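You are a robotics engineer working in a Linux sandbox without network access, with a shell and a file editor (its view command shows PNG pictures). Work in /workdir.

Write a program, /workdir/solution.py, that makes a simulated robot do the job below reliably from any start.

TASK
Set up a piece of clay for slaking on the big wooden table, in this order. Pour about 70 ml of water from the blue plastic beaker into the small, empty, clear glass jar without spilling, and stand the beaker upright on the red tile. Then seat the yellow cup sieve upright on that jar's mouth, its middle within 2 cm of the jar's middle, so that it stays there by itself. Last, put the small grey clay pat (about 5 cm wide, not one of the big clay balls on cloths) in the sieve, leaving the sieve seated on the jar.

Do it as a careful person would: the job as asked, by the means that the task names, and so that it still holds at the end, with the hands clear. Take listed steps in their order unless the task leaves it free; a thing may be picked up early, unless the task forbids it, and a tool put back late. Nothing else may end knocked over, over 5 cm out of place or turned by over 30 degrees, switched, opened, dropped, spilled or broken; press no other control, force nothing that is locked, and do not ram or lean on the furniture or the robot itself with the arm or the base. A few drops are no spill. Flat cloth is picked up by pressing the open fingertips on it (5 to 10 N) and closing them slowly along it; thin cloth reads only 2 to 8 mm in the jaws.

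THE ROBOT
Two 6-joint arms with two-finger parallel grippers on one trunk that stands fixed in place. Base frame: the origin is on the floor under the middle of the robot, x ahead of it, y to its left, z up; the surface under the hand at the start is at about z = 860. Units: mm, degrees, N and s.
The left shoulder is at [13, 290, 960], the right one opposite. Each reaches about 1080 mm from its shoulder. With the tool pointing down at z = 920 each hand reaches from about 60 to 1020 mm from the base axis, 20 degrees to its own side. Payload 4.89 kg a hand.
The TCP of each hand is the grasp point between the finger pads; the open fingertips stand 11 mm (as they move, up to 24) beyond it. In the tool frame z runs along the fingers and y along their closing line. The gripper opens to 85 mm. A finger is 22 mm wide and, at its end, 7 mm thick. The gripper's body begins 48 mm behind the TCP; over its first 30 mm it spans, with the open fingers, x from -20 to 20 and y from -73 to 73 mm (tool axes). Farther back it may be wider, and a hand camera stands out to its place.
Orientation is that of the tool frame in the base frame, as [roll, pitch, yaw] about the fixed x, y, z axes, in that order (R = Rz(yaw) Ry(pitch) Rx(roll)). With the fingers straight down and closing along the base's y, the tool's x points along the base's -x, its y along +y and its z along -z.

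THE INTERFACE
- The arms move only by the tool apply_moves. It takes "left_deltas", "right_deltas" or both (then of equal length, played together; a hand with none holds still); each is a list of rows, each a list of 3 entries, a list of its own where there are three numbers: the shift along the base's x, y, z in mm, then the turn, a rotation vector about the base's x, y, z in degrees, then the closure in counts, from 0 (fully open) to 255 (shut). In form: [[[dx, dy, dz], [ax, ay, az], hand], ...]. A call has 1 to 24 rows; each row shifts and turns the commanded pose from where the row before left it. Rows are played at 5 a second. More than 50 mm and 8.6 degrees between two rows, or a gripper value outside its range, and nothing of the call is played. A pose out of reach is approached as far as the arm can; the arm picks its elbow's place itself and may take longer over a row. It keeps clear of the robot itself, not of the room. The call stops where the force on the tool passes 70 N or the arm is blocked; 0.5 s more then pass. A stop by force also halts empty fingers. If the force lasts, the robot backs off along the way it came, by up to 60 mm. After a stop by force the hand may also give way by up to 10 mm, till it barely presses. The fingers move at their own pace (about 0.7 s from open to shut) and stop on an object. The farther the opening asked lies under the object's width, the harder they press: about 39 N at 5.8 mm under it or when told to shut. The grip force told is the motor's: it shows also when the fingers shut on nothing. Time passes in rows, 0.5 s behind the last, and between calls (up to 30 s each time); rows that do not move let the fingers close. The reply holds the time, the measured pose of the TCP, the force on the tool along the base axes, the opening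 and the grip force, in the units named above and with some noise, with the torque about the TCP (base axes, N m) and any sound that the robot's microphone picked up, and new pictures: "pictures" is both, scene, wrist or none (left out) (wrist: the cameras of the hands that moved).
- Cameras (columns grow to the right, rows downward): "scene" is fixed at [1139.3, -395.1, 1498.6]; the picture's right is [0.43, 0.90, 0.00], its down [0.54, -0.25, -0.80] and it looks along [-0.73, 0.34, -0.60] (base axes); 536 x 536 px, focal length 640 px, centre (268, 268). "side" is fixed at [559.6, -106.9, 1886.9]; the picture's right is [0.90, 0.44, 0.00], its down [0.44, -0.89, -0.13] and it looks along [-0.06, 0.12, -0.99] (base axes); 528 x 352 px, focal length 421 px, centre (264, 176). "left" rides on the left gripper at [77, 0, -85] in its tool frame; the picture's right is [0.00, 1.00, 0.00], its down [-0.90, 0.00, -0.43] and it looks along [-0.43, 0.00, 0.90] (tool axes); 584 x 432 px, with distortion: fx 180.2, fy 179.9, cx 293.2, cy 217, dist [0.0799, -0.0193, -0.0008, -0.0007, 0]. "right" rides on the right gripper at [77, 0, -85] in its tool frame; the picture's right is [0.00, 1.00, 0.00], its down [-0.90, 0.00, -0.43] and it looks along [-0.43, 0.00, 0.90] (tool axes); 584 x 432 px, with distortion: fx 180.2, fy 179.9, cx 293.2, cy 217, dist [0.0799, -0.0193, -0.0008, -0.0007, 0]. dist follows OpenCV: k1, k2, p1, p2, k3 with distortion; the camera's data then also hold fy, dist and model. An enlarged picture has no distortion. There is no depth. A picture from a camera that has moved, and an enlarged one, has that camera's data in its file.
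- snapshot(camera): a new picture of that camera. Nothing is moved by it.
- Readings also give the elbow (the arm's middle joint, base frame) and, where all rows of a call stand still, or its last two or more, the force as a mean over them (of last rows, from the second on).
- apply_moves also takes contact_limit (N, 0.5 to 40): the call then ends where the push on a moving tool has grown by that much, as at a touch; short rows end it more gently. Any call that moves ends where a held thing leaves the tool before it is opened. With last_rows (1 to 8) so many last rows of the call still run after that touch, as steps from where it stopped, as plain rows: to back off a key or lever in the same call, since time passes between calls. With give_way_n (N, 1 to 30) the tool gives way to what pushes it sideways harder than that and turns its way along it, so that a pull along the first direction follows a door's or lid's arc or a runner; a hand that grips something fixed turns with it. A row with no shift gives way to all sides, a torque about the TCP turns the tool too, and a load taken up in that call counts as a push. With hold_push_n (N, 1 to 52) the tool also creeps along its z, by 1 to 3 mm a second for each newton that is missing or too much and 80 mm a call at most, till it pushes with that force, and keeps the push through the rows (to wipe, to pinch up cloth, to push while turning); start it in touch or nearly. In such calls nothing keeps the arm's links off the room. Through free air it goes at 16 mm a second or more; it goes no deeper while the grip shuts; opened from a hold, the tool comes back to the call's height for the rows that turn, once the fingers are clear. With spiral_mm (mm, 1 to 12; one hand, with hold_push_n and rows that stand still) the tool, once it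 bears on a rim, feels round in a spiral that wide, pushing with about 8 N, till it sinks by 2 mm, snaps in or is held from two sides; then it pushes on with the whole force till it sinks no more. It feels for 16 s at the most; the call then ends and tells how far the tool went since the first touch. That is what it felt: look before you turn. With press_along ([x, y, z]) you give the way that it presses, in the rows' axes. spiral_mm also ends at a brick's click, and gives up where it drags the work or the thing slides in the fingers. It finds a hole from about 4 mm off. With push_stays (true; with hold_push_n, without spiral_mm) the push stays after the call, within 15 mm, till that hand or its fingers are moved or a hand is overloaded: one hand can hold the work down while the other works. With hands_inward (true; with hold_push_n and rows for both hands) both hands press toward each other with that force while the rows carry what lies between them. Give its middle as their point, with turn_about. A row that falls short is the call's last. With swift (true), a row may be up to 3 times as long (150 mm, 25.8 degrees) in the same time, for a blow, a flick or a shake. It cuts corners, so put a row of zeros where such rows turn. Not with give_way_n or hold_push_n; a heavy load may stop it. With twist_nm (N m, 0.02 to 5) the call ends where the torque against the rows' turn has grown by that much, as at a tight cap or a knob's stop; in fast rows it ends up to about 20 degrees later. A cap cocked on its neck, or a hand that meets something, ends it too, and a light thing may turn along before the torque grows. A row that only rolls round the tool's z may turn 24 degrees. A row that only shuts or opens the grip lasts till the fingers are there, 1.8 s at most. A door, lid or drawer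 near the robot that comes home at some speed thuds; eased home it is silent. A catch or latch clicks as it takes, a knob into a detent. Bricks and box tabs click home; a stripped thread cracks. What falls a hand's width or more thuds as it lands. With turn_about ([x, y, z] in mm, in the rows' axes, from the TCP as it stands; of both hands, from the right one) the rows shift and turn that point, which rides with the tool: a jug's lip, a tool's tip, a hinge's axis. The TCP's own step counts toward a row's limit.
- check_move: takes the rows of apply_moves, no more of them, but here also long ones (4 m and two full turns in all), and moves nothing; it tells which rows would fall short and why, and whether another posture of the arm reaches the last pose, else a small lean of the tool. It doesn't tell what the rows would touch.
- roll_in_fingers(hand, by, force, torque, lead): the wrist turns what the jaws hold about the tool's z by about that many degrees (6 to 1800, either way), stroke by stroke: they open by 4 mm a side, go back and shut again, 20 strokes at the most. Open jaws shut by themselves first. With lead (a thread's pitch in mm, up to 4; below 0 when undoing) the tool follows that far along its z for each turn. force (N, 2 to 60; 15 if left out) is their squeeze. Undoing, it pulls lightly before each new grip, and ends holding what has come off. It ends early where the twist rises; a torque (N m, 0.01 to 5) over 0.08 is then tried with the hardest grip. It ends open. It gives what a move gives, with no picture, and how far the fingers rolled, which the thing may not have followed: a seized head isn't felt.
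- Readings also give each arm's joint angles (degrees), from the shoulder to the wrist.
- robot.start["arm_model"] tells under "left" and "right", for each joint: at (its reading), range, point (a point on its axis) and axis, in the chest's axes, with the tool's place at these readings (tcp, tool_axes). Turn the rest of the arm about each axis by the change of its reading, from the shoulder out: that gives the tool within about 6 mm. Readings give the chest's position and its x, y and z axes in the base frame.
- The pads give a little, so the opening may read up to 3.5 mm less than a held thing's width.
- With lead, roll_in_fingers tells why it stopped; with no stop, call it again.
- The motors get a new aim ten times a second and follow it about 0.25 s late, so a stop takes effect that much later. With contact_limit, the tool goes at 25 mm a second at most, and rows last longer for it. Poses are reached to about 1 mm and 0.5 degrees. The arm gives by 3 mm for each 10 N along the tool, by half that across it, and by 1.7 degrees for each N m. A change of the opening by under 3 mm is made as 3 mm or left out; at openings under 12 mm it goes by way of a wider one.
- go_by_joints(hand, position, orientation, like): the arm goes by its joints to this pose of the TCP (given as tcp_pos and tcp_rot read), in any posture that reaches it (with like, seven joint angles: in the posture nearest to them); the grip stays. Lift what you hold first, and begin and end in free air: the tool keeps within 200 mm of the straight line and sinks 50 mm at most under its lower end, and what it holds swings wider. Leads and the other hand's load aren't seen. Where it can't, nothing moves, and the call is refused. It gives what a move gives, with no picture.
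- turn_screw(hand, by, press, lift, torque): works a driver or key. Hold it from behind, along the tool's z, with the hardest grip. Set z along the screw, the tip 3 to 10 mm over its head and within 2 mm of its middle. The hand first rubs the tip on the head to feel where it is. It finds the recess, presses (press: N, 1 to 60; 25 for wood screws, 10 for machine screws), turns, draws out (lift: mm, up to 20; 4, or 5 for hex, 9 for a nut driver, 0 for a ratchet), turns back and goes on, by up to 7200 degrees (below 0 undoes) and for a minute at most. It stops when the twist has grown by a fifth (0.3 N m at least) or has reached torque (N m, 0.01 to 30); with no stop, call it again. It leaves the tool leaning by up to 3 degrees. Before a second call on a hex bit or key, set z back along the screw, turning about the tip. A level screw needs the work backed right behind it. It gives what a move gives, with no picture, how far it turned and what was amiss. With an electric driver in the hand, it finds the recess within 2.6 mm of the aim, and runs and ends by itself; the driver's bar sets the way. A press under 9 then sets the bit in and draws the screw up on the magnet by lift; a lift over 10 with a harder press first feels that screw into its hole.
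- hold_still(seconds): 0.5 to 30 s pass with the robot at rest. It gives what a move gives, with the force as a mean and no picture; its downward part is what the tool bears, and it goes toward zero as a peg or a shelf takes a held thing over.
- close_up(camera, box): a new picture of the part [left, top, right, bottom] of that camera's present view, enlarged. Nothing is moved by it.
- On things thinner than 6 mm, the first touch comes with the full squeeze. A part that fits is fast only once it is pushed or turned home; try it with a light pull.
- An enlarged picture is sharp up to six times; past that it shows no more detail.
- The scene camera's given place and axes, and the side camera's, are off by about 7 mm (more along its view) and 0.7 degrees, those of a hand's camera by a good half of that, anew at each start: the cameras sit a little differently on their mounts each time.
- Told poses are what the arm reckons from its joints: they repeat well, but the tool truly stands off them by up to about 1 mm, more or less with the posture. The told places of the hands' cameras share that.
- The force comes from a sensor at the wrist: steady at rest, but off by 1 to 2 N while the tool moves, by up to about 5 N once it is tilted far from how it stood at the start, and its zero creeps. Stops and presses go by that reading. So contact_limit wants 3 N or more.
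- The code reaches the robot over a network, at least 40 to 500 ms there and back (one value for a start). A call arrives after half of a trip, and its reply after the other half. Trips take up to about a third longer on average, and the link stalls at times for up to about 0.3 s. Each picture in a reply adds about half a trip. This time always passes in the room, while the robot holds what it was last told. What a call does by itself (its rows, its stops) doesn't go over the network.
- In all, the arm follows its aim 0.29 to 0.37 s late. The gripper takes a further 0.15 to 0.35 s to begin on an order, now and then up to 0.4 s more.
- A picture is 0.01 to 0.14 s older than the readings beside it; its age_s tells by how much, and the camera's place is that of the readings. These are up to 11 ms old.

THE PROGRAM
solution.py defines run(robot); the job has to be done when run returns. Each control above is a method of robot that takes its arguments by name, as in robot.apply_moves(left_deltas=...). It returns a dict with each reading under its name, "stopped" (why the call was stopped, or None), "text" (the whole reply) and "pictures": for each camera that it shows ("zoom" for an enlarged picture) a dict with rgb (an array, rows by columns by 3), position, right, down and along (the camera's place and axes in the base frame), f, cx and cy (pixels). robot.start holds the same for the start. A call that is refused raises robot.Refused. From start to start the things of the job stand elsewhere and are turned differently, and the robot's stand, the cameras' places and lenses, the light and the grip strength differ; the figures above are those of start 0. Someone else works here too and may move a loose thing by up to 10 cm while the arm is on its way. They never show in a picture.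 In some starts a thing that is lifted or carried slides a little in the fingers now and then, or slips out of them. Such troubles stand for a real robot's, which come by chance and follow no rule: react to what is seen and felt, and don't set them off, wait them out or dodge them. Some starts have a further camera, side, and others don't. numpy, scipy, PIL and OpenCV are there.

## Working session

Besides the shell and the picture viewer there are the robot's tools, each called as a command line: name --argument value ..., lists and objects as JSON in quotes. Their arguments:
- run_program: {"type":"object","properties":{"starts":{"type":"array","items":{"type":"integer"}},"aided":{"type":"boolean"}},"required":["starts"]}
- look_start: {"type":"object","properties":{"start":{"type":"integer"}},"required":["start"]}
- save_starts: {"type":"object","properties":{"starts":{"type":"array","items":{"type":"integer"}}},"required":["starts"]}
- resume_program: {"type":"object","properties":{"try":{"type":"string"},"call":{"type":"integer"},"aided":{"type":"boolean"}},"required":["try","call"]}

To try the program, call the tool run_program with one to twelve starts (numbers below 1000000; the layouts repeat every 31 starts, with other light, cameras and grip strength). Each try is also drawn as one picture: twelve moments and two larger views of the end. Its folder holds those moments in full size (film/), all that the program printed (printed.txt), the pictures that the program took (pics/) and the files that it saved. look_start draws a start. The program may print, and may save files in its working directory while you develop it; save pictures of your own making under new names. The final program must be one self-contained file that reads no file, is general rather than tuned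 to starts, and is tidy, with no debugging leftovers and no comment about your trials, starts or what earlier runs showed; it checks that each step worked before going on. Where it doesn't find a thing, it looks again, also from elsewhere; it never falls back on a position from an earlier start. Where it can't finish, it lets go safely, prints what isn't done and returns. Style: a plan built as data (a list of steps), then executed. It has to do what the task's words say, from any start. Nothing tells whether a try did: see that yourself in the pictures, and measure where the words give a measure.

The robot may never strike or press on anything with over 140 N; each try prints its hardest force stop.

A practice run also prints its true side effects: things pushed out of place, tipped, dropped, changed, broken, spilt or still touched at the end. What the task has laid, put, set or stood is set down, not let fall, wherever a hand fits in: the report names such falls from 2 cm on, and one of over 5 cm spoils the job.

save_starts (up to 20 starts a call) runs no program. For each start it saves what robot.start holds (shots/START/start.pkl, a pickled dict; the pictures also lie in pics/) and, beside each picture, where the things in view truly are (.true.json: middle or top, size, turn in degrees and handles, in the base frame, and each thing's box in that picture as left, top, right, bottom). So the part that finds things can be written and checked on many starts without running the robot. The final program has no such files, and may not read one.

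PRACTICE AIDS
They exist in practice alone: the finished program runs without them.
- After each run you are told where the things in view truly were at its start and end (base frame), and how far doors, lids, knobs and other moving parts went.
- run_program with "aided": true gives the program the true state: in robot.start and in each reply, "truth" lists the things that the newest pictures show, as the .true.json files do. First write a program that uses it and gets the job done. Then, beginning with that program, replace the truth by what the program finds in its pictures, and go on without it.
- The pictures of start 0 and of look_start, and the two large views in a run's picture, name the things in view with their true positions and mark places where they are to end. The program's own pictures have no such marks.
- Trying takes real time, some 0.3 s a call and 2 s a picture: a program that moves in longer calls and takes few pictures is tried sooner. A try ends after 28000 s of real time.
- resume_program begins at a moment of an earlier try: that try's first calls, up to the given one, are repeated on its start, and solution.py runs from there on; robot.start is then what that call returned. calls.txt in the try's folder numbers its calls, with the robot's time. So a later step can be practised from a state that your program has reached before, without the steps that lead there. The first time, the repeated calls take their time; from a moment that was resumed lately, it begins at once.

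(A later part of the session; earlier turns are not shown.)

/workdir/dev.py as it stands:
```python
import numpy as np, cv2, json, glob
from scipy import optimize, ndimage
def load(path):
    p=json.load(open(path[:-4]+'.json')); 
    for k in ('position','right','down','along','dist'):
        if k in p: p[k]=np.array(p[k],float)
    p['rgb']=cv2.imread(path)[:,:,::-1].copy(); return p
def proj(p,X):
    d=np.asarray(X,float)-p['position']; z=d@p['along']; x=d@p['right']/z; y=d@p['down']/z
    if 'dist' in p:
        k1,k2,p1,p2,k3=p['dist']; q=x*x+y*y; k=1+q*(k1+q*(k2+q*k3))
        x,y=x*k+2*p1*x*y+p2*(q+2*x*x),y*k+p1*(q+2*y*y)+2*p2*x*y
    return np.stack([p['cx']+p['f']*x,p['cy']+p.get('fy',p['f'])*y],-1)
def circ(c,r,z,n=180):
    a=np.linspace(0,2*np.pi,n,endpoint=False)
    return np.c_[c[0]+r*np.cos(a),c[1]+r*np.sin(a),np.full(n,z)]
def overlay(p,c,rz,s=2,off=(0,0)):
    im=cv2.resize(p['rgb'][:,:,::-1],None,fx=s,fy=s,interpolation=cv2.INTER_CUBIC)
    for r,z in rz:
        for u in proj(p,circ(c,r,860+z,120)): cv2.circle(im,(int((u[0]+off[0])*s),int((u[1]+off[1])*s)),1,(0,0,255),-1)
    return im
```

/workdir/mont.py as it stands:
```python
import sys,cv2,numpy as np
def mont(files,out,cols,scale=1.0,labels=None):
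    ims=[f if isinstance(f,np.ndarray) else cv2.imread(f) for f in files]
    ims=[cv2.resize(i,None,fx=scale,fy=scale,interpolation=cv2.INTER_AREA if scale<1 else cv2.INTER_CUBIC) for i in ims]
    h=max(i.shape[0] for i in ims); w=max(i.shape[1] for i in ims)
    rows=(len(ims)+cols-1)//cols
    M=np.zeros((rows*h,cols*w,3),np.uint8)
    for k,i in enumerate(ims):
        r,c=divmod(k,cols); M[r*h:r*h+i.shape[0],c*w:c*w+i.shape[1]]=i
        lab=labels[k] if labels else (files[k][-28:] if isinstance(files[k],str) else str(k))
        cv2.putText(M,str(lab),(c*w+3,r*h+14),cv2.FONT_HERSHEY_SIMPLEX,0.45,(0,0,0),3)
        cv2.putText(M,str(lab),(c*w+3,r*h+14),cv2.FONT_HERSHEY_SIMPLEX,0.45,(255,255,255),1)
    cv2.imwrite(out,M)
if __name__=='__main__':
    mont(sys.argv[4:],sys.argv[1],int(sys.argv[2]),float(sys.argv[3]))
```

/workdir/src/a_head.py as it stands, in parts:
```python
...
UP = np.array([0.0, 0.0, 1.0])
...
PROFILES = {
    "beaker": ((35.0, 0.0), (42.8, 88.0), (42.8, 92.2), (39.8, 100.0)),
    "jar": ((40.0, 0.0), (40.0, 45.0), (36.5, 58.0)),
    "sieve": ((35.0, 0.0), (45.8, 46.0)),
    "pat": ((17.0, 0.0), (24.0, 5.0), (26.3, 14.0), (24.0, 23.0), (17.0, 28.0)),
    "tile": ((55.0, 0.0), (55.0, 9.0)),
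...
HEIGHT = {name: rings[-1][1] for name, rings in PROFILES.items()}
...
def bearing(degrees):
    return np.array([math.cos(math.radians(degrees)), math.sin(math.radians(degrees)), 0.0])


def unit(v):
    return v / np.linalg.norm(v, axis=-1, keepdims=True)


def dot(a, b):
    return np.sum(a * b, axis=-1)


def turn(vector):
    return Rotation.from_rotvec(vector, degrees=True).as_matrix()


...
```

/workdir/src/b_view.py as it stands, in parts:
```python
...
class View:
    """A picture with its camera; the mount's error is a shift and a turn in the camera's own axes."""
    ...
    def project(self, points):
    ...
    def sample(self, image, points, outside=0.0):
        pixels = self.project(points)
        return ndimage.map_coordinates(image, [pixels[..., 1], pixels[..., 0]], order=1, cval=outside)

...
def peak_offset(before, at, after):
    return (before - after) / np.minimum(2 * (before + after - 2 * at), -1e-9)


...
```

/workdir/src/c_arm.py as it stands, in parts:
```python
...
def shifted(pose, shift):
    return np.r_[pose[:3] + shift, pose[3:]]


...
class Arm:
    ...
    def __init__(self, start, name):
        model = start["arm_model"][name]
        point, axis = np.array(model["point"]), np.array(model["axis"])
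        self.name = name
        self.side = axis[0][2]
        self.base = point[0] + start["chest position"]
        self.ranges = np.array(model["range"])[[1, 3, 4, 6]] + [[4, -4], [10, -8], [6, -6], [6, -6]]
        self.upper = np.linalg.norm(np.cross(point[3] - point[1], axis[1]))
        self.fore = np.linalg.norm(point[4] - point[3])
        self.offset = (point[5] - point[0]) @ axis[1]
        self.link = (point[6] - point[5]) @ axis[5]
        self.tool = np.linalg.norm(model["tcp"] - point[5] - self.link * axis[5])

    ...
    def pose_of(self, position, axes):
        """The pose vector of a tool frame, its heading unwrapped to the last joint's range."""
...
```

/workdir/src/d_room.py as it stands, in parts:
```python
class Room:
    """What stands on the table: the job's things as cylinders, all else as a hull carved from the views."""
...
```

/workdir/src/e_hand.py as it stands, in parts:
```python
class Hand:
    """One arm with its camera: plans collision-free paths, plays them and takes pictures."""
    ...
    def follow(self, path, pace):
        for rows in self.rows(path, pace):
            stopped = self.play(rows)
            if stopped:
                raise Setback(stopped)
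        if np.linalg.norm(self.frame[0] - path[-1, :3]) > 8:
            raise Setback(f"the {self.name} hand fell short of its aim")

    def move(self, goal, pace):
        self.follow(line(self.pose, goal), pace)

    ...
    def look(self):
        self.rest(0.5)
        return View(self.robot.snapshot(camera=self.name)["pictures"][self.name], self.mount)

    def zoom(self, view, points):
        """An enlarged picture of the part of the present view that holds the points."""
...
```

```bash
cd /workdir; sed -i 's|self.link = (point\[6\] - point\[5\]) @ axis\[5\]|link = (point[6] - point[5]) @ axis[5]\n        self.link = abs(link)|; s|point\[5\] - self.link \* axis\[5\]|point[5] - link * axis[5]|' src/c_arm.py; cat src/a_head.py src/b_view.py src/c_arm.py src/d_room.py src/e_hand.py src/x_exp1.py > solution.py
```

```text
(no output)
```

run_program --starts '[1]' --aided true

```text
start 1: the program ran to its end; ended at 301 s after 169 calls; force stops 0; side effects: spare jug is still touched; picture: runs/005_start1/film.png
truly, at the start (base frame, mm): empty casting beaker middle [399.0, -118.0, 910.0], turned -146.0 degrees; slip jar middle [806.0, -65.0, 889.0], turned 180.0 degrees; glazed tile middle [291.0, 97.0, 864.0], turned 129.0 degrees; cup sieve middle [450.0, 150.0, 883.0], turned 180.0 degrees; clay pat middle [633.0, 146.0, 874.0], turned 175.0 degrees; paint palette middle [370.0, 550.0, 867.0], turned -156.0 degrees; clay ball middle [561.0, -464.0, 958.0]
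truly, at the end (base frame, mm): empty casting beaker middle [805.0, -109.0, 981.0], turned 137.0 degrees; slip jar middle [806.0, -65.0, 889.0], turned 180.0 degrees; glazed tile middle [291.0, 97.0, 864.0], turned 129.0 degrees; cup sieve middle [450.0, 150.0, 883.0], turned 180.0 degrees; clay pat middle [633.0, 146.0, 874.0], turned 175.0 degrees; bisque bowl middle [350.0, 700.0, 891.0], turned 160.0 degrees; paint palette middle [370.0, 550.0, 867.0], turned -156.0 degrees; window side turntable plate middle [578.0, -444.0, 911.0], turned to 0.0 degrees (shut 0.0, open 360.0); window side turntable middle [578.0, -444.0, 879.0], turned 180.0 degrees; calico cloth middle [569.0, -460.0, 921.0], its own corners [[753.0, -409.0, 911.0], [518.0, -281.0, 915.0], [406.0, -502.0, 882.0], [622.0, -616.0, 876.0]], 100% lying open; paint brush middle [370.0, 810.0, 864.0], turned -171.0 degrees; underglaze pen middle [370.0, 835.0, 864.0], turned 179.0 degrees
truly, parts that move: window side turntable plate turns from 0 (shut) to 360 (open) degrees: 0 at the start, 0 to 0 on the way, 0 at the end
[ 470.1 -469.6 1229.5  179.9   -0.     0. ] [-25.8 -12.1   0.   88.   75.8  90.  -25.7]
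[ 6.002e+02 -1.302e+02  1.181e+03  2.700e+02 -0.000e+00  2.000e-01] [ 15.5  14.9   0.   67.4  82.4  89.8 -74.5]
[ 3.7980e+02 -3.0100e+01  1.1995e+03  1.8030e+02  2.0000e-01 -4.0000e-01] [35.2  0.   0.  81.6 81.2 89.9 34.9]
[ 6.0030e+02  2.0100e+01  1.1506e+03  8.9800e+01 -1.0000e-01  4.0000e-01] [ 28.2  27.5   0.   54.3  81.8  90.4 118.4]
[-4.17 -2.15  6.77  0.43  0.27  0.39] 1686 1.4993443489074707
{0: -45, 15: -1000, 30: -1000, 45: -1000, 60: -1000, 75: -45, 90: -27, 105: -28, 120: -14, 135: 26, 150: 32, 165: 46, 180: 61, 195: 61, 210: 61, 225: 61, 240: 61, 255: 54, 270: 59, 285: 32, 300: -9, 315: -36, 330: -41, 345: -45}
at grasp [ 4.022e+02 -1.183e+02  9.167e+02  1.649e+02  3.000e-01 -5.000e+01] [ 402.  -118.8  917.6  165.    -0.   -50. ] [ 393. -116.  860.] [ 399. -118.  860.]
gap 74.2 36.8 [ 1.  -2.   0.8] None
74.2 [ 393. -116.  860.]
weight [-0.75  0.17 -1.98]
{0: -1000, 15: -1000, 30: -1000, 45: -1000, 60: -1000, 75: -1000, 90: 60, 105: 60, 120: -1000, 135: -1000, 150: -1000, 165: -1000, 180: -1000, 195: -1000, 210: -1000, 225: -1000, 240: -1000, 255: -1000, 270: -1000, 285: -1000, 300: 60, 315: 60, 330: -1000, 345: -1000}
up 67.4 [-0.91 -0.43 -2.05] [{'name': 'empty casting beaker', 'centre': [805.0, -109.0, 981.0], 'size': [80.0, 80.0, 100.0], 'yaw': 138.0, 'tilt': 1, 'foot_top_z': [931.0, 1031.0]}] 
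40 77.0 [-0.69 -0.37 -0.99]  
40 96.2 [-0.5   0.14 -1.46]  
('up', 52) 103.3 [-0.19 -1.15 -1.56]  
40 113.4 [-0.18 -0.09 -1.05]  
40 133.8 [-0.03  0.04 -1.08]  
('up', 58) 141.0 [-0.39 -0.91 -1.29]  
40 150.5 [-0.47  0.05 -0.84]  
40 171.4 [-0.13 -0.35 -1.08]  
('up', 62) 178.7 [-0.22 -0.81 -1.11]  
40 188.3 [-0.16 -0.08 -1.04]  
40 210.1 [ 0.05 -0.33 -0.89]  
('up', 66) 217.3 [-0.39 -0.85 -1.59]  
40 226.8 [-0.1   0.23 -1.27]  
40 249.6 [ 0.11  0.05 -0.94]  
('up', 70) 256.8 [ 0.11 -1.05 -1.38]  
40 266.3 [ 0.21 -0.25 -0.76]  
40 291.2 [ 0.34  0.16 -0.94]  
('up', 74) 298.4 [ 0.03 -0.64 -0.79]
```

```bash
cd /workdir; Z=($(ls runs/005_start1/pics/*zoom*.png)); echo ${#Z[@]}; python3 mont.py v/a.png 4 0.66 ${Z[@]:0:7} runs/005_start1/pics/$(ls runs/005_start1/pics | grep right.png | sed -n 12p);  python3 mont.py v/b.png 4 0.66 ${Z[@]:7:16}
```

```text
31
```

View /workdir/v/a.png

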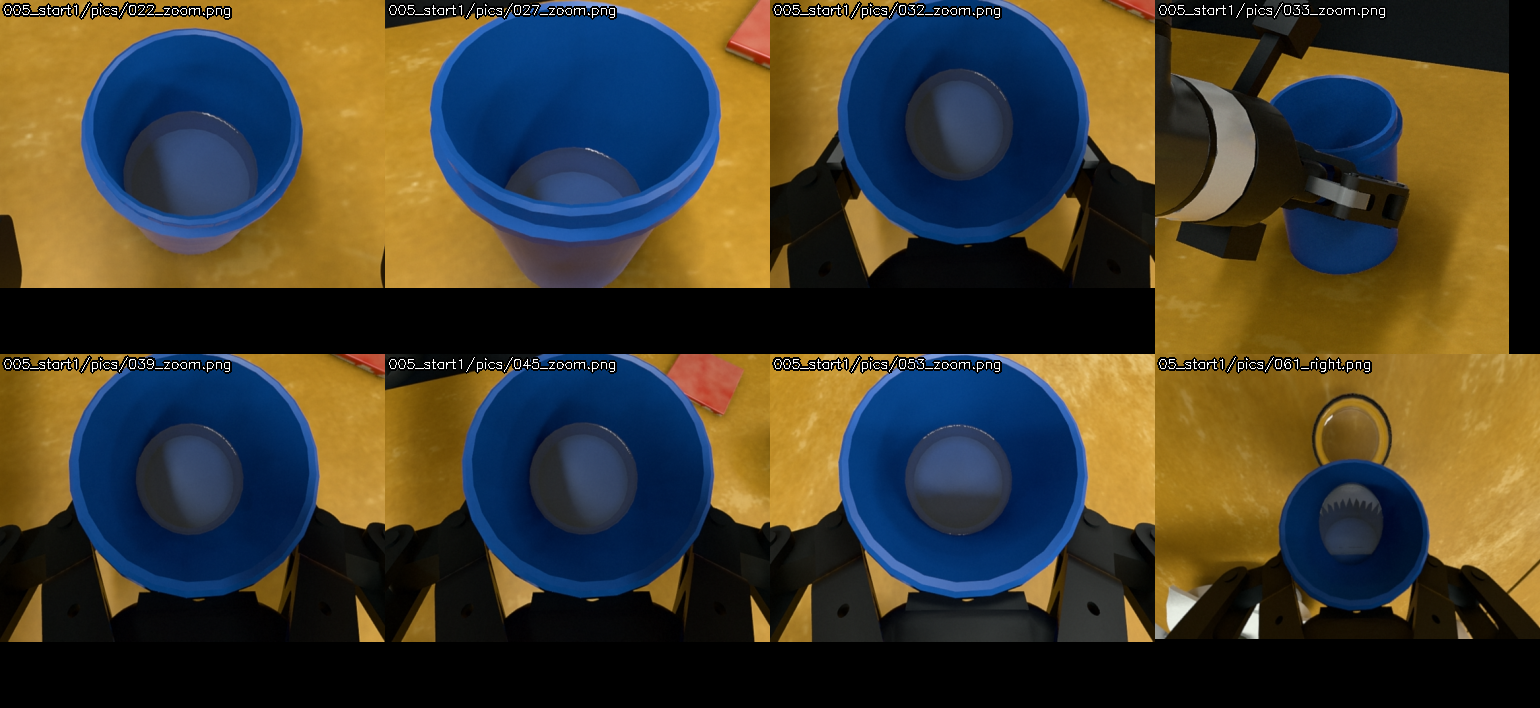

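View /workdir/v/b.png

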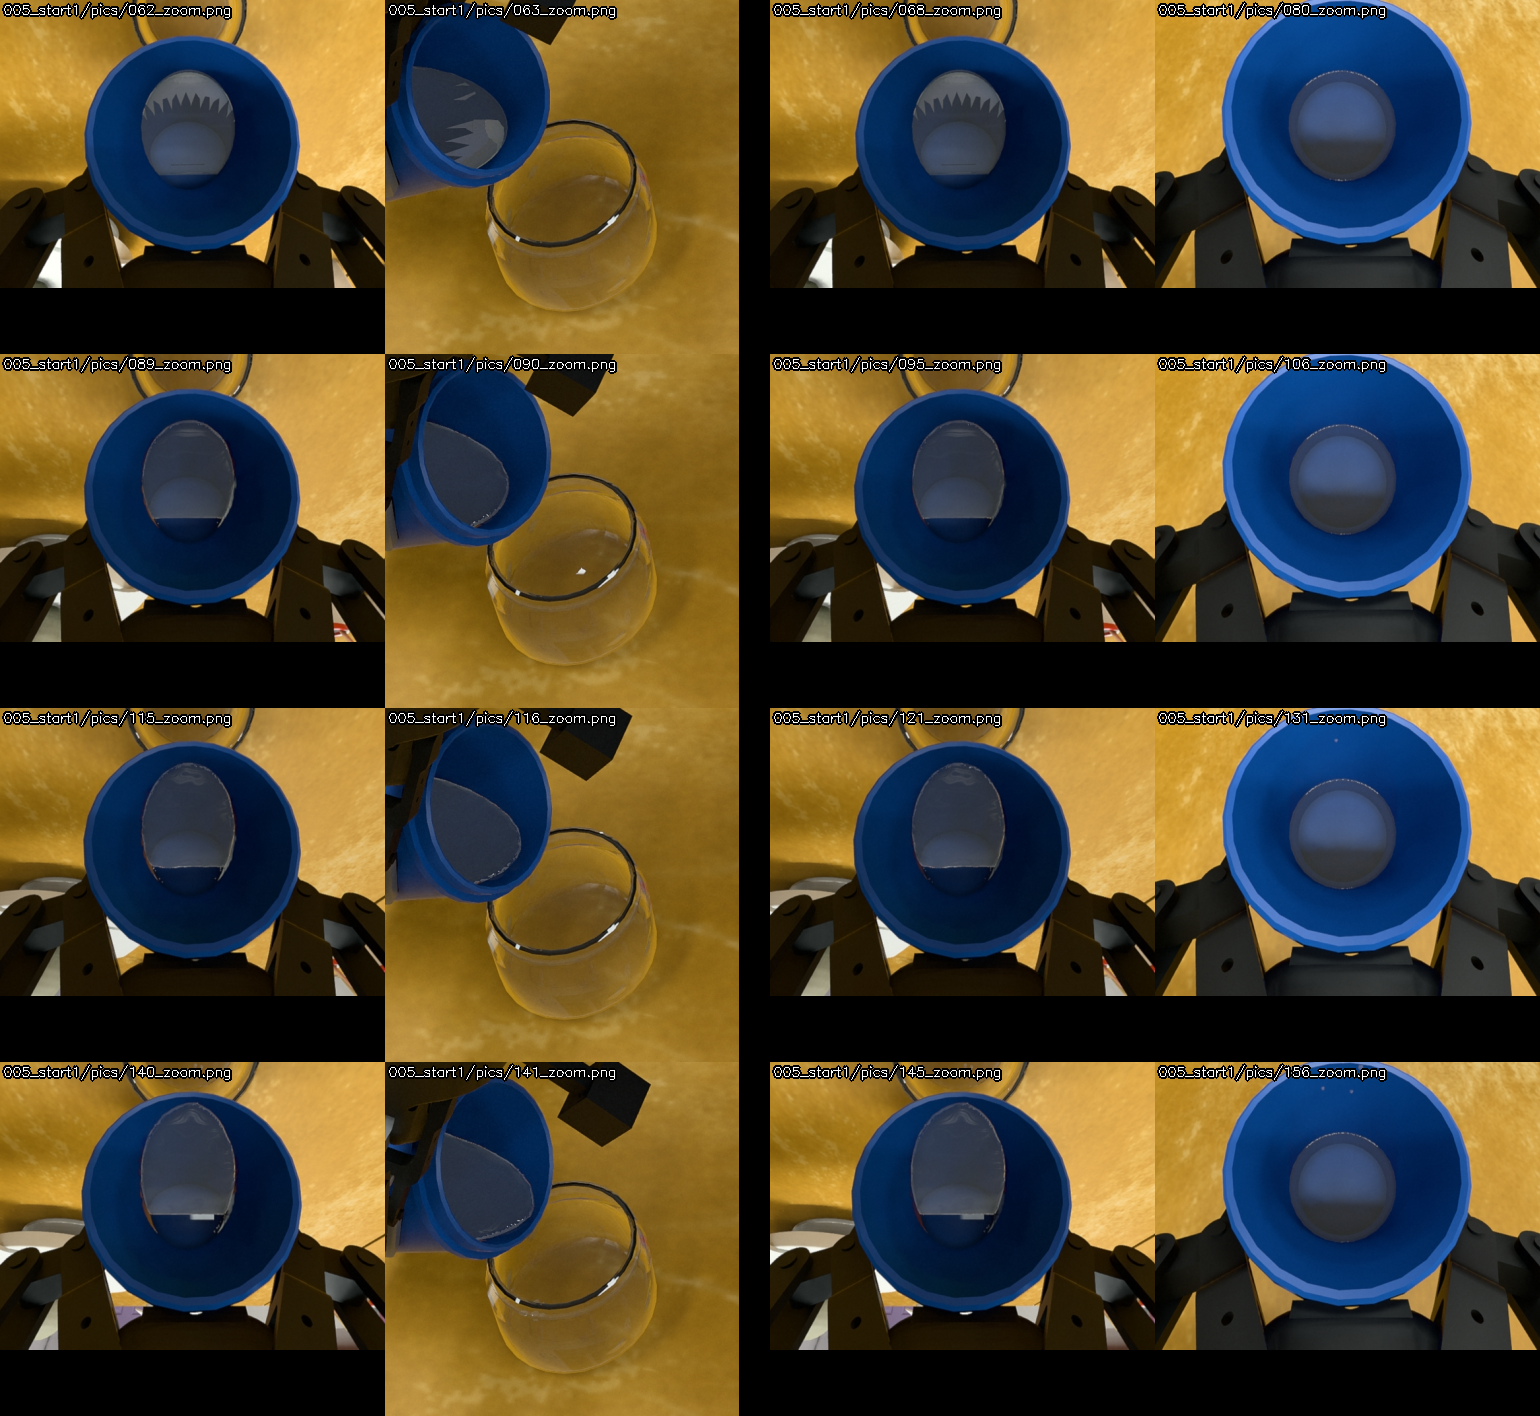

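```bash
cd /workdir; Z=($(ls runs/005_start1/pics/*zoom*.png)); python3 mont.py v/b.png 4 0.66 ${Z[@]:23:8}; cat runs/005_start1/calls.txt | tail -30 | tr '\n' ';'
```

```text
140 246.7 s hold_still;141 249.6 s hold_still;142 252.2 s apply_moves;143 254.0 s hold_still;144 256.8 s hold_still;145 258.1 s hold_still;146 258.5 s snapshot;147 259.0 s close_up;148 261.7 s apply_moves;149 263.5 s hold_still;150 266.3 s hold_still;151 270.1 s apply_moves;152 274.0 s apply_moves;153 275.3 s hold_still;154 275.6 s snapshot;155 276.1 s close_up;156 276.5 s close_up;157 280.5 s hold_still;158 281.8 s hold_still;159 282.1 s snapshot;160 282.6 s close_up;161 286.6 s apply_moves;162 288.4 s hold_still;163 291.2 s hold_still;164 293.8 s apply_moves;165 295.6 s hold_still;166 298.4 s hold_still;167 299.7 s hold_still;168 300.0 s snapshot;169 300.5 s close_up;
```

View /workdir/v/b.png

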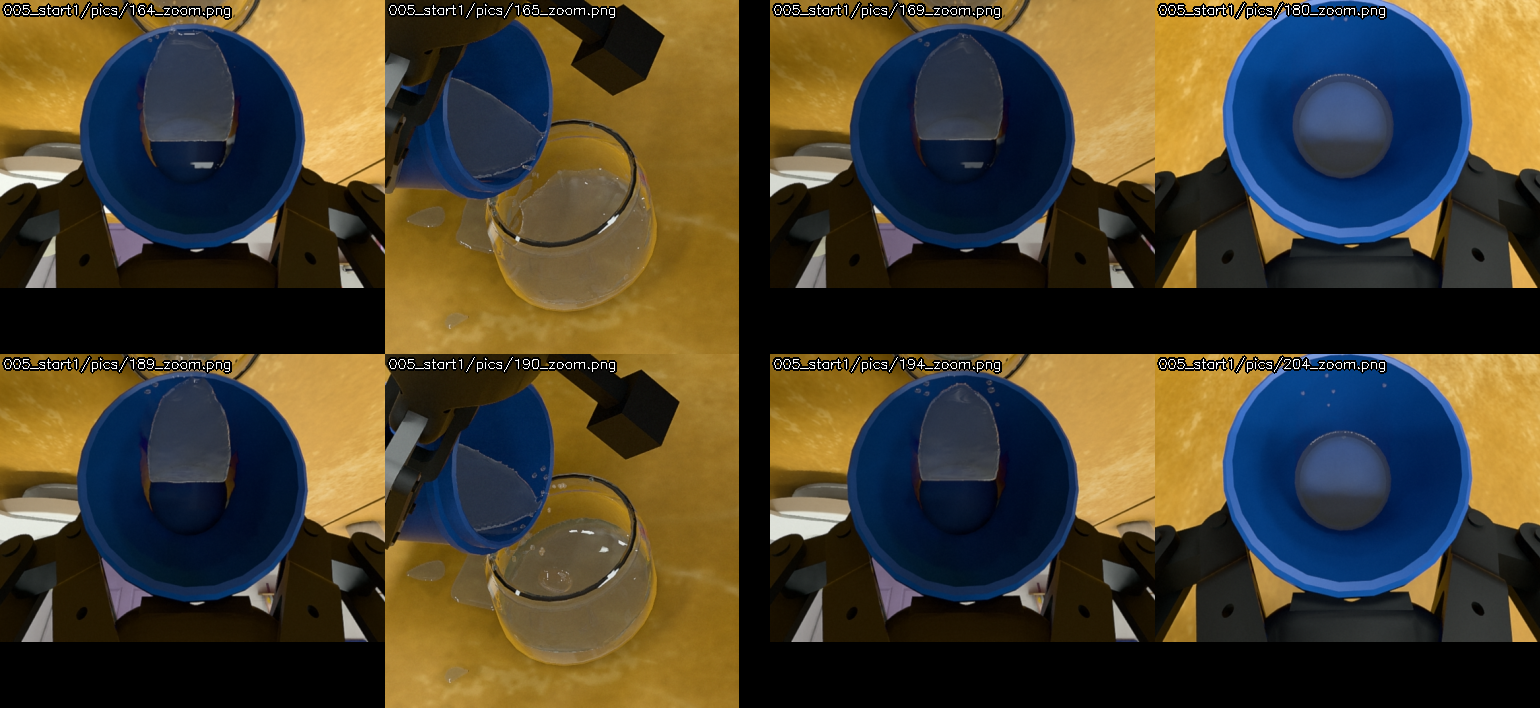

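```bash
cd /workdir; python3 mont.py v/b.png 2 1.5 runs/005_start1/pics/{165,190}_zoom.png; ls -la --time-style=full-iso runs/005_start1/ runs/005_start1/film runs/004_start1/printed.txt runs/004_start1/solution.py | cut -c30-; ls -la --time-style=full-iso runs/005_start1/pics/*zoom.png | cut -c45-53,70- | tr '\n' ' '
```

```text
 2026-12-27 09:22:59.772210581 +0000 runs/004_start1/printed.txt
 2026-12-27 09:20:10.069809919 +0000 runs/004_start1/solution.py



096 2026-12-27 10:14:41.808071272 +0000 .
096 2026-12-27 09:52:55.548129935 +0000 ..
635 1970-01-01 00:00:00.000000000 +0000 calls.txt
128 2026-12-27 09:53:58.687369248 +0000 field.npy
096 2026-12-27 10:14:41.784071273 +0000 film
851 1970-01-01 00:00:00.000000000 +0000 film.png
096 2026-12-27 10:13:27.333279829 +0000 pics
025 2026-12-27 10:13:17.456075060 +0000 printed.txt
896 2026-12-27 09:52:55.551509773 +0000 solution.py



96 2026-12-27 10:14:41.784071273 +0000 .
96 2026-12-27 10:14:41.808071272 +0000 ..
18 1970-01-01 00:00:00.000000000 +0000 00_0s.png
06 1970-01-01 00:00:00.000000000 +0000 01_18s.png
62 1970-01-01 00:00:00.000000000 +0000 02_42s.png
28 1970-01-01 00:00:00.000000000 +0000 03_63s.png
83 1970-01-01 00:00:00.000000000 +0000 04_80s.png
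20 1970-01-01 00:00:00.000000000 +0000 05_99s.png
30 1970-01-01 00:00:00.000000000 +0000 06_124s.png
82 1970-01-01 00:00:00.000000000 +0000 07_146s.png
50 1970-01-01 00:00:00.000000000 +0000 08_174s.png
17 1970-01-01 00:00:00.000000000 +0000 09_205s.png
61 1970-01-01 00:00:00.000000000 +0000 10_258s.png
14 1970-01-01 00:00:00.000000000 +0000 11_301s.png
0:00:00.0uns/005_start1/pics/022_zoom.png 0:00:00.0uns/005_start1/pics/027_zoom.png 0:00:00.0uns/005_start1/pics/032_zoom.png 0:00:00.0uns/005_start1/pics/033_zoom.png 0:00:00.0uns/005_start1/pics/039_zoom.png 0:00:00.0uns/005_start1/pics/045_zoom.png 0:00:00.0uns/005_start1/pics/053_zoom.png 0:00:00.0uns/005_start1/pics/062_zoom.png 0:00:00.0uns/005_start1/pics/063_zoom.png 0:00:00.0uns/005_start1/pics/068_zoom.png 0:00:00.0uns/005_start1/pics/080_zoom.png 0:00:00.0uns/005_start1/pics/089_zoom.png 0:00:00.0uns/005_start1/pics/090_zoom.png 0:00:00.0uns/005_start1/pics/095_zoom.png 0:00:00.0uns/005_start1/pics/106_zoom.png 0:00:00.0uns/005_start1/pics/115_zoom.png 0:00:00.0uns/005_start1/pics/116_zoom.png 0:00:00.0uns/005_start1/pics/121_zoom.png 0:00:00.0uns/005_start1/pics/131_zoom.png 0:00:00.0uns/005_start1/pics/140_zoom.png 0:00:00.0uns/005_start1/pics/141_zoom.png 0:00:00.0uns/005_start1/pics/145_zoom.png 0:00:00.0uns/005_start1/pics/156_zoom.png 0:00:00.0uns/005_start1/pics/164_zoom.png 0:00:00.0uns/005_start1/pics/165_zoom.png 0:00:00.0uns/005_start1/pics/169_zoom.png 0:00:00.0uns/005_start1/pics/180_zoom.png 0:00:00.0uns/005_start1/pics/189_zoom.png 0:00:00.0uns/005_start1/pics/190_zoom.png 0:00:00.0uns/005_start1/pics/194_zoom.png 0:00:00.0uns/005_start1/pics/204_zoom.png 
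```

View /workdir/v/b.png

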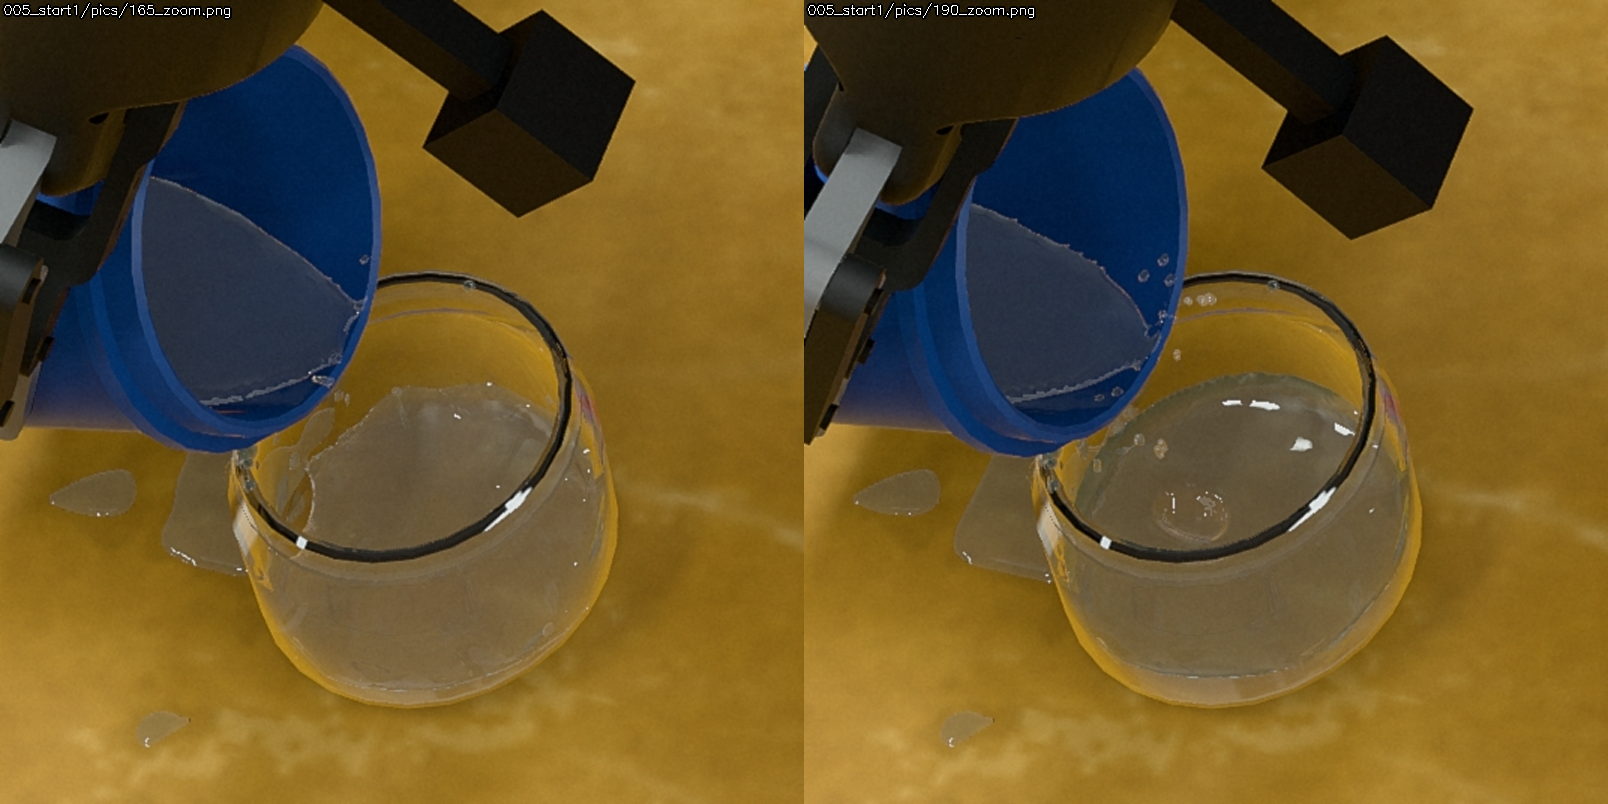

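```bash
cd /workdir; cat > src/b2_fit.py <<'E'

def ring(radius, z, count=72):
    angle = np.linspace(0, 2 * np.pi, count, endpoint=False)
    return np.c_[radius * np.cos(angle), radius * np.sin(angle), np.full(count, z)]


def body_points(name):
    return np.vstack([ring(r, z) for r, z in PROFILES[name]])


def placed(points, place):
    """A thing's own points in the base frame; a place is its foot's middle and its lean about x and y."""
    return place[:3] + points @ turn([place[3], place[4], 0]).T


def silhouette(view, points, place, count=120):
    """Evenly spaced points of a convex thing, in its own frame, that make up its outline in a view."""
    pixels = view.project(placed(points, place))
    hull = cv2.convexHull(pixels.astype(np.float32), returnPoints=False)[:, 0]
    hull = np.r_[hull, hull[0]]
    run = np.r_[0, np.cumsum(np.linalg.norm(np.diff(pixels[hull], axis=0), axis=1))]
    even = np.linspace(0, run[-1], count, endpoint=False)
    return np.array([np.interp(even, run, column) for column in points[hull].T]).T


def find_edges(view, image, curve, slack, least, line_width=None):
    """Where the image falls outward across a closed curve, or shows a dark line: pixels, normals, which were found."""
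    pixels = view.project(curve)
    along = np.roll(pixels, -1, axis=0) - np.roll(pixels, 1, axis=0)
    normals = unit(along[:, ::-1] * [1, -1] + 1e-9)
    normals *= np.sign(np.sum(normals * (pixels - pixels.mean(axis=0))))
    scale = view.focal[0] / np.median((curve - view.position) @ view.axes[:, 2])
    blur = max(1.0, 0.35 * (line_width or 1.0) * scale)
    reach = math.ceil(slack * scale) + 1
    pad = math.ceil(4 * blur)
    offsets = np.arange(-reach - pad, reach + pad + 1)
    spots = pixels[:, None] + offsets[:, None] * normals[:, None]
    profile = ndimage.map_coordinates(image, [spots[..., 1], spots[..., 0]], order=1, cval=np.nan)
    if line_width:
        strength = ndimage.gaussian_filter1d(profile, blur, order=2) * blur ** 2 * 2
    else:
        strength = -ndimage.gaussian_filter1d(profile, blur, order=1) * blur * 2.5
    strength = np.nan_to_num(strength[:, pad:-pad])
    index = np.arange(len(curve))
    best = np.argmax(strength[:, 1:-1], axis=1) + 1
    around = [strength[index, best + k] for k in (-1, 0, 1)]
    found = (around[1] > least) & (around[1] >= np.maximum(around[0], around[2]))
    shift = best - reach + np.where(found, peak_offset(*around), 0)
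    return pixels + shift[:, None] * normals, normals / scale, found


def fit_curves(view, curves_at, guess, spread, slacks):
    """Fit a model's curves to a view's edges.  Returns the values and, for each curve, the share that agrees.

    curves_at(values) lists (curve as a function of the values, image, least edge strength, line width).
    """
    values = guess = np.array(guess, float)
    for slack in slacks:
        edges = [(curve, *find_edges(view, image, curve(values), slack, least, width))
                 for curve, image, least, width in curves_at(values)]

        def misses(trial):
            return [dot(view.project(curve(trial)) - pixels, normals)[found] for curve, pixels, normals, found in edges]

        tolerance = slack / 8
        values = optimize.least_squares(
            lambda trial: np.concatenate([*misses(trial), (trial - guess) / spread * 0.5]),
            values, loss="cauchy", f_scale=tolerance, x_scale=spread, max_nfev=25).x
    return values, [np.sum(abs(miss) < 0.6 * slacks[-1]) / len(edge[3]) for miss, edge in zip(misses(values), edges)]


def channels(view):
    return cv2.split(cv2.GaussianBlur(view.rgb.astype(np.float32), (0, 0), 0.7))


def inner_radius(z):
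    """The beaker's inner radius at a height over its foot."""
    return 32.3 + 0.05 * z


BEAKER_FLOOR = 3.0


def water_line(place, level):
    """Where a level water surface meets the wall of the nearly upright beaker."""
    rim = ring(1.0, 0.0, 90)
    up = turn([place[3], place[4], 0])[2]
    z = level - inner_radius(level) * (rim @ up) / up[2]
    return placed(rim * inner_radius(z)[:, None] + z[:, None] * UP, place)


def volume_at(level):
    a, b = inner_radius(BEAKER_FLOOR), inner_radius(level)
    return math.pi * (level - BEAKER_FLOOR) * (a * a + a * b + b * b) / 3000


def volume_kept(tilt):
    """What the beaker can keep at a tilt."""
    z = np.linspace(BEAKER_FLOOR, HEIGHT["beaker"], 200)
    r = inner_radius(z)
    edge = np.clip((r[-1] - (z[-1] - z) / math.tan(math.radians(tilt))) / r, -1, 1)
    return np.mean(r * r * (np.arccos(edge) - edge * np.sqrt(1 - edge * edge))) * np.ptp(z) / 1000


def gauge(view, guess):
    """The held beaker's place and its water's level, or None if the view does not show them."""
    red, green, blue = channels(view)
    plastic = (blue - red) / (blue + red + 30)
    pale = red / (blue + 8)
    body = body_points("beaker")

    def outline(values):
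        points = silhouette(view, body, values)
        return [(lambda v: placed(points, v), plastic, 0.15, None)]

    def with_water(values):
        return outline(values) + [(lambda v: water_line(v, v[5]), pale, 0.08, None)]

    place, (share,) = fit_curves(view, outline, guess, np.array([10, 10, 10, 1, 1]), (12, 6, 3))
    levels = np.arange(BEAKER_FLOOR, 85.0)
    inside = np.array([np.mean(np.minimum(view.sample(pale, water_line(place, level)), 0.3)) for level in levels])
    level = levels[np.argmax(inside < (inside.max() + inside.min()) / 2)]
    values, shares = fit_curves(view, with_water, np.r_[place, level], np.array([10, 10, 10, 10, 10, 20]), (7, 4, 2, 1))
    return values,shares,level

E
cat src/a_head.py src/b_view.py src/b2_fit.py > sv.py; python3 - <<'E'
from sv import *
from dev import load
from mont import mont
np.set_printoptions(precision=2,suppress=True,linewidth=200)
m=np.array([-4.17,-2.15,6.77,0.43,0.27,0.39])
ims=[]
for k,g in (('032',(393,-116,860)),('039',(393,-116,860)),('045',(393,-116,950)),('053',0),('080',0),('106',0),('131',0),('156',0),('180',0),('204',0)):
    v=View(load(f'runs/005_start1/pics/{k}_zoom.png'),m)
    val,sh,l0=gauge(v,np.r_[g or (805,-109,931),0,0]); print(k,val,np.array(sh),l0,round(volume_at(val[5]),1))
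    im=v.rgb[...,::-1].copy()
    for u in np.vstack([v.project(placed(silhouette(v,body_points('beaker'),val),val)),v.project(water_line(val,val[5])),v.project(placed(ring(37.3,100),val)),v.project(placed(ring(32.4,3),val))]): cv2.circle(im,tuple(np.round(u).astype(int)),0,(0,0,255),-1)
    ims.append(im)
mont([ims[3],ims[9]],'v/a.png',2,1.4)
print({t:round(volume_kept(t),1) for t in range(40,90,2)})
E
```

```text
032 [ 393.08 -116.34  859.8     0.03    0.18   31.42] [0.84 1.  ] 33.0 98.2
039 [ 393.17 -116.29  859.83    0.03    0.15   31.45] [0.83 1.  ] 33.0 98.3
045 [ 392.26 -116.52  950.76    0.1     0.05   31.42] [0.8 1. ] 33.0 98.2
053 [ 805.36 -109.28  930.66   -0.1    -0.52   31.38] [0.86 1.  ] 33.0 98.1
080 [ 805.34 -108.68  930.79    0.12   -0.36   31.39] [0.85 1.  ] 33.0 98.1
106 [ 805.36 -109.22  930.33    0.14   -0.45   31.47] [0.85 1.  ] 33.0 98.4
131 [ 805.49 -108.68  930.88    0.17   -0.62   31.45] [0.86 1.  ] 33.0 98.3
156 [ 805.91 -108.46  930.86    0.48   -0.63   31.39] [0.86 1.  ] 33.0 98.1
180 [ 805.07 -108.38  931.11    0.39   -0.65   24.57] [0.85 1.  ] 27.0 73.7
204 [ 805.45 -108.92  930.92    0.51   -0.8    18.69] [0.85 1.  ] 21.0 53.2
{40: np.float64(242.2), 42: np.float64(233.5), 44: np.float64(224.2), 46: np.float64(214.5), 48: np.float64(204.1), 50: np.float64(193.0), 52: np.float64(181.0), 54: np.float64(168.2), 56: np.float64(154.4), 58: np.float64(140.4), 60: np.float64(126.6), 62: np.float64(113.1), 64: np.float64(100.1), 66: np.float64(87.5), 68: np.float64(75.5), 70: np.float64(64.1), 72: np.float64(53.3), 74: np.float64(43.3), 76: np.float64(33.9), 78: np.float64(25.3), 80: np.float64(17.5), 82: np.float64(10.8), 84: np.float64(5.2), 86: np.float64(1.1), 88: np.float64(0.0)}
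```

View /workdir/v/a.png

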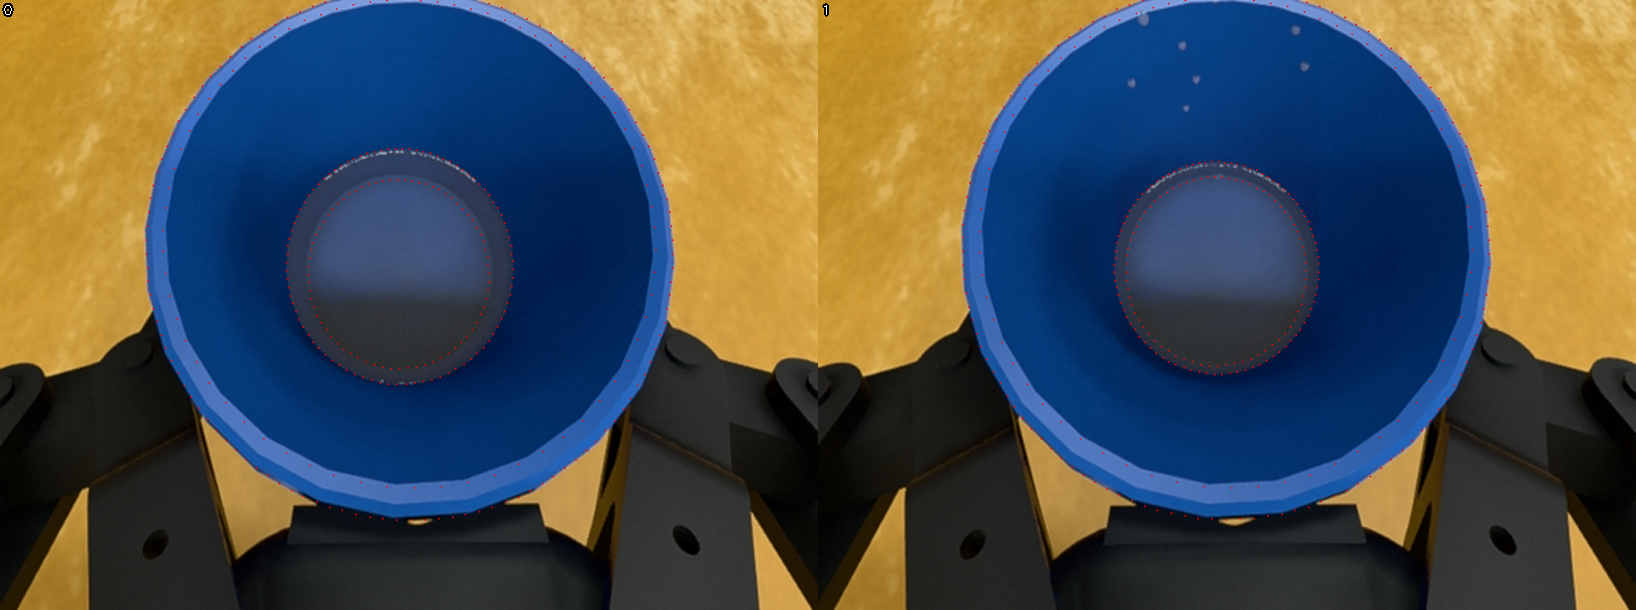

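```bash
cd /workdir; python3 - <<'E'
import sv
from sv import *
from dev import load
np.set_printoptions(precision=2,suppress=True,linewidth=200)
m=np.array([-4.17,-2.15,6.77,0.43,0.27,0.39])
body=body_points('beaker')
for k,g in (('022',(399,-118,860)),('027',(399,-118,860)),('032',(393,-116,860)),('053',(805,-109,931)),('204',(805,-109,931))):
    v=View(load(f'runs/005_start1/pics/{k}_zoom.png'),m)
    r,gr,b=channels(v); plastic=(b-r)/(b+r+30); pale=r/(b+8); lum=np.log(r+gr+b+10)
    def cs(val):
        pts=silhouette(v,body,val)
        return [(lambda x:placed(pts,x),plastic,.15,None),(lambda x:placed(ring(x[6],x[5]),x),pale,.15,None),(lambda x:placed(ring(x[7],100),x),-lum,.1,None)]
    val,sh=fit_curves(v,cs,np.r_[g,0,0,19 if k=='204' else 31,33.8,36.8],np.array([10,10,10,.02,.02,10,3,3]) if int(k)<40 else np.array([10,10,10,1,1,10,.01,3]),(3,2,1,1))
    print(k,val,np.array(sh))
v=View(load('runs/003_start1/pics/002_zoom.png'),np.zeros(6))
r,gr,b=channels(v); plastic=(b-r)/(b+r+30); pale=r/(b+8)
p=np.r_[399,-118,860,0,0.]
def cs(val):
    pts=silhouette(v,body,val); return [(lambda x:placed(pts,x),plastic,.15,None)]
p,sh=fit_curves(v,cs,p,np.array([20,20,20,.1,.1]),(25,10,4,2)); print(p,sh)
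print(fit_curves(v,lambda _:[(lambda x:placed(ring(x[1],x[0]),p),pale,.15,None)],[31,33.8],np.array([10,3]),(3,2,1)))
E
```

```text
022 [ 399.72 -118.97  859.74   -0.     -0.     33.27   33.38   36.7 ] [0.96 0.61 0.85]
027 [ 399.74 -119.11  859.76   -0.      0.     33.2    33.35   36.74] [0.74 0.42 0.9 ]
032 [ 393.39 -116.43  859.77   -0.      0.     32.84   33.52   36.78] [0.84 1.   0.88]
053 [ 805.24 -109.29  930.64   -0.06   -0.44   31.66   33.8    36.73] [0.86 1.   0.93]
204 [ 805.38 -108.63  930.89    0.75   -0.76   16.1    33.8    36.71] [0.86 1.   0.92]
[ 408.16 -124.17  855.42    0.03   -0.11] [np.float64(0.9166666666666666)]
(array([33.62, 33.4 ]), [np.float64(0.4305555555555556)])
```

```bash
cd /workdir; sed -n 38,52p runs/005_start1/calls.txt | tr '\n' ';'; sed -i 's/return 32.3 + 0.05 \* z/return 31.75 + 0.05 * z/' src/b2_fit.py
cat > src/x_exp2.py <<'E'

import time,pickle
def scene_zoom(robot,X,rad,cam='scene'):
    v=View(START['pictures'][cam],np.zeros(6)); u=v.project(np.array([X],float))[0]; r=v.focal[0]*rad/np.linalg.norm(X-v.position)
    H,W=v.rgb.shape[:2]
    try: robot.close_up(camera=cam,box=[int(max(0,u[0]-r)),int(max(0,u[1]-r)),int(min(W,u[0]+r)),int(min(H,u[1]+r))])
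    except Exception as e: print(e)
def pour_pose(arm,jar,az,th,foot_t,R0,past,clear):
    d=bearing(az)
    lip_t=foot_t+R0.T@(100*UP+38.5*d)
    t=math.radians(th)
    h=min(100*math.cos(t)+5*math.sin(t), (36.5+past)/math.tan(max(t-.05,.01)))+clear
    L=jar+(58+h)*UP+past*d
    R=turn(np.cross(UP,d)*th)@R0
    return arm.pose_of(L-R@lip_t,R)
def run(robot):
    global START
    START=pickle.load(open('/workdir/shots/1/start.pkl','rb'))
    class Fake: start=START
    room=Room(); H=Hand(Fake,'right',room); H.robot=robot; H.reply=robot.start; H.closure=255
    H.mount=np.array([-4.17,-2.15,6.77,0.43,0.27,0.39])
    jar=np.array([806,-65,860.]); az=90
    def see(place):
        v=H.look(); z=H.zoom(v,placed(ring(52,100),place)); val,sh,_=gauge(z,place); print(val.round(2),np.round(sh,2),round(volume_at(val[5]),1)); return val
    val=see(np.array([805,-109,931,0,0.])); V0=volume_at(val[5])
    p,R=H.frame; R0=turn([-val[3],-val[4],0])@R; foot_t=R.T@(val[:3]-p)
    ths=np.arange(30,88,.1); kept=np.array([volume_kept(t) for t in ths])
    on=np.interp(-V0,-kept,ths); end=np.interp(-(V0-70-HOLD),-kept,ths); print('onset',on,'end',end)
    def pp(a,b): return np.array([pour_pose(H.arm,jar,az,t,foot_t,R0,PAST,CLEAR) for t in np.linspace(a,b,max(2,int(abs(a-b))))])
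    H.move(pp(0,1)[0],H.CAREFUL)
    H.follow(pp(0,on-14),H.CAREFUL); t0=time.time()
    H.follow(pp(on-14,end),(20,RATE)); print(H.reply['clock'],time.time()-t0)
    for k in range(SHOTS): scene_zoom(robot,jar+60*UP,90)
    H.follow(pp(end,on-14),(30,7)); print(H.reply['clock'],time.time()-t0)
    H.follow(pp(on-14,0),H.CAREFUL); print(H.reply['clock'],time.time()-t0)
    p,R=H.frame; val=see(np.r_[p+R@foot_t,0,0]); print('poured',V0-volume_at(val[5]),'left - kept',volume_at(val[5])-volume_kept(end))
    H.move(shifted(H.pose,[0,-130,40]),H.CAREFUL); scene_zoom(robot,jar+[0,-30,20],110); scene_zoom(robot,jar+[0,-30,20],110,'side');print(time.time()-t0)
PAST,CLEAR,RATE,HOLD,SHOTS=4,7,3,8,4
E
cat src/a_head.py src/b_view.py src/b2_fit.py src/c_arm.py src/d_room.py src/e_hand.py src/x_exp2.py > solution.py
```

```text
38 64.6 s hold_still;39 67.4 s hold_still;40 68.7 s hold_still;41 69.1 s snapshot;42 69.6 s close_up;43 72.4 s apply_moves;44 74.2 s hold_still;45 77.0 s hold_still;46 80.2 s apply_moves;47 81.6 s hold_still;48 81.9 s snapshot;49 82.4 s close_up;50 82.8 s close_up;51 86.8 s hold_still;52 88.1 s hold_still;
```

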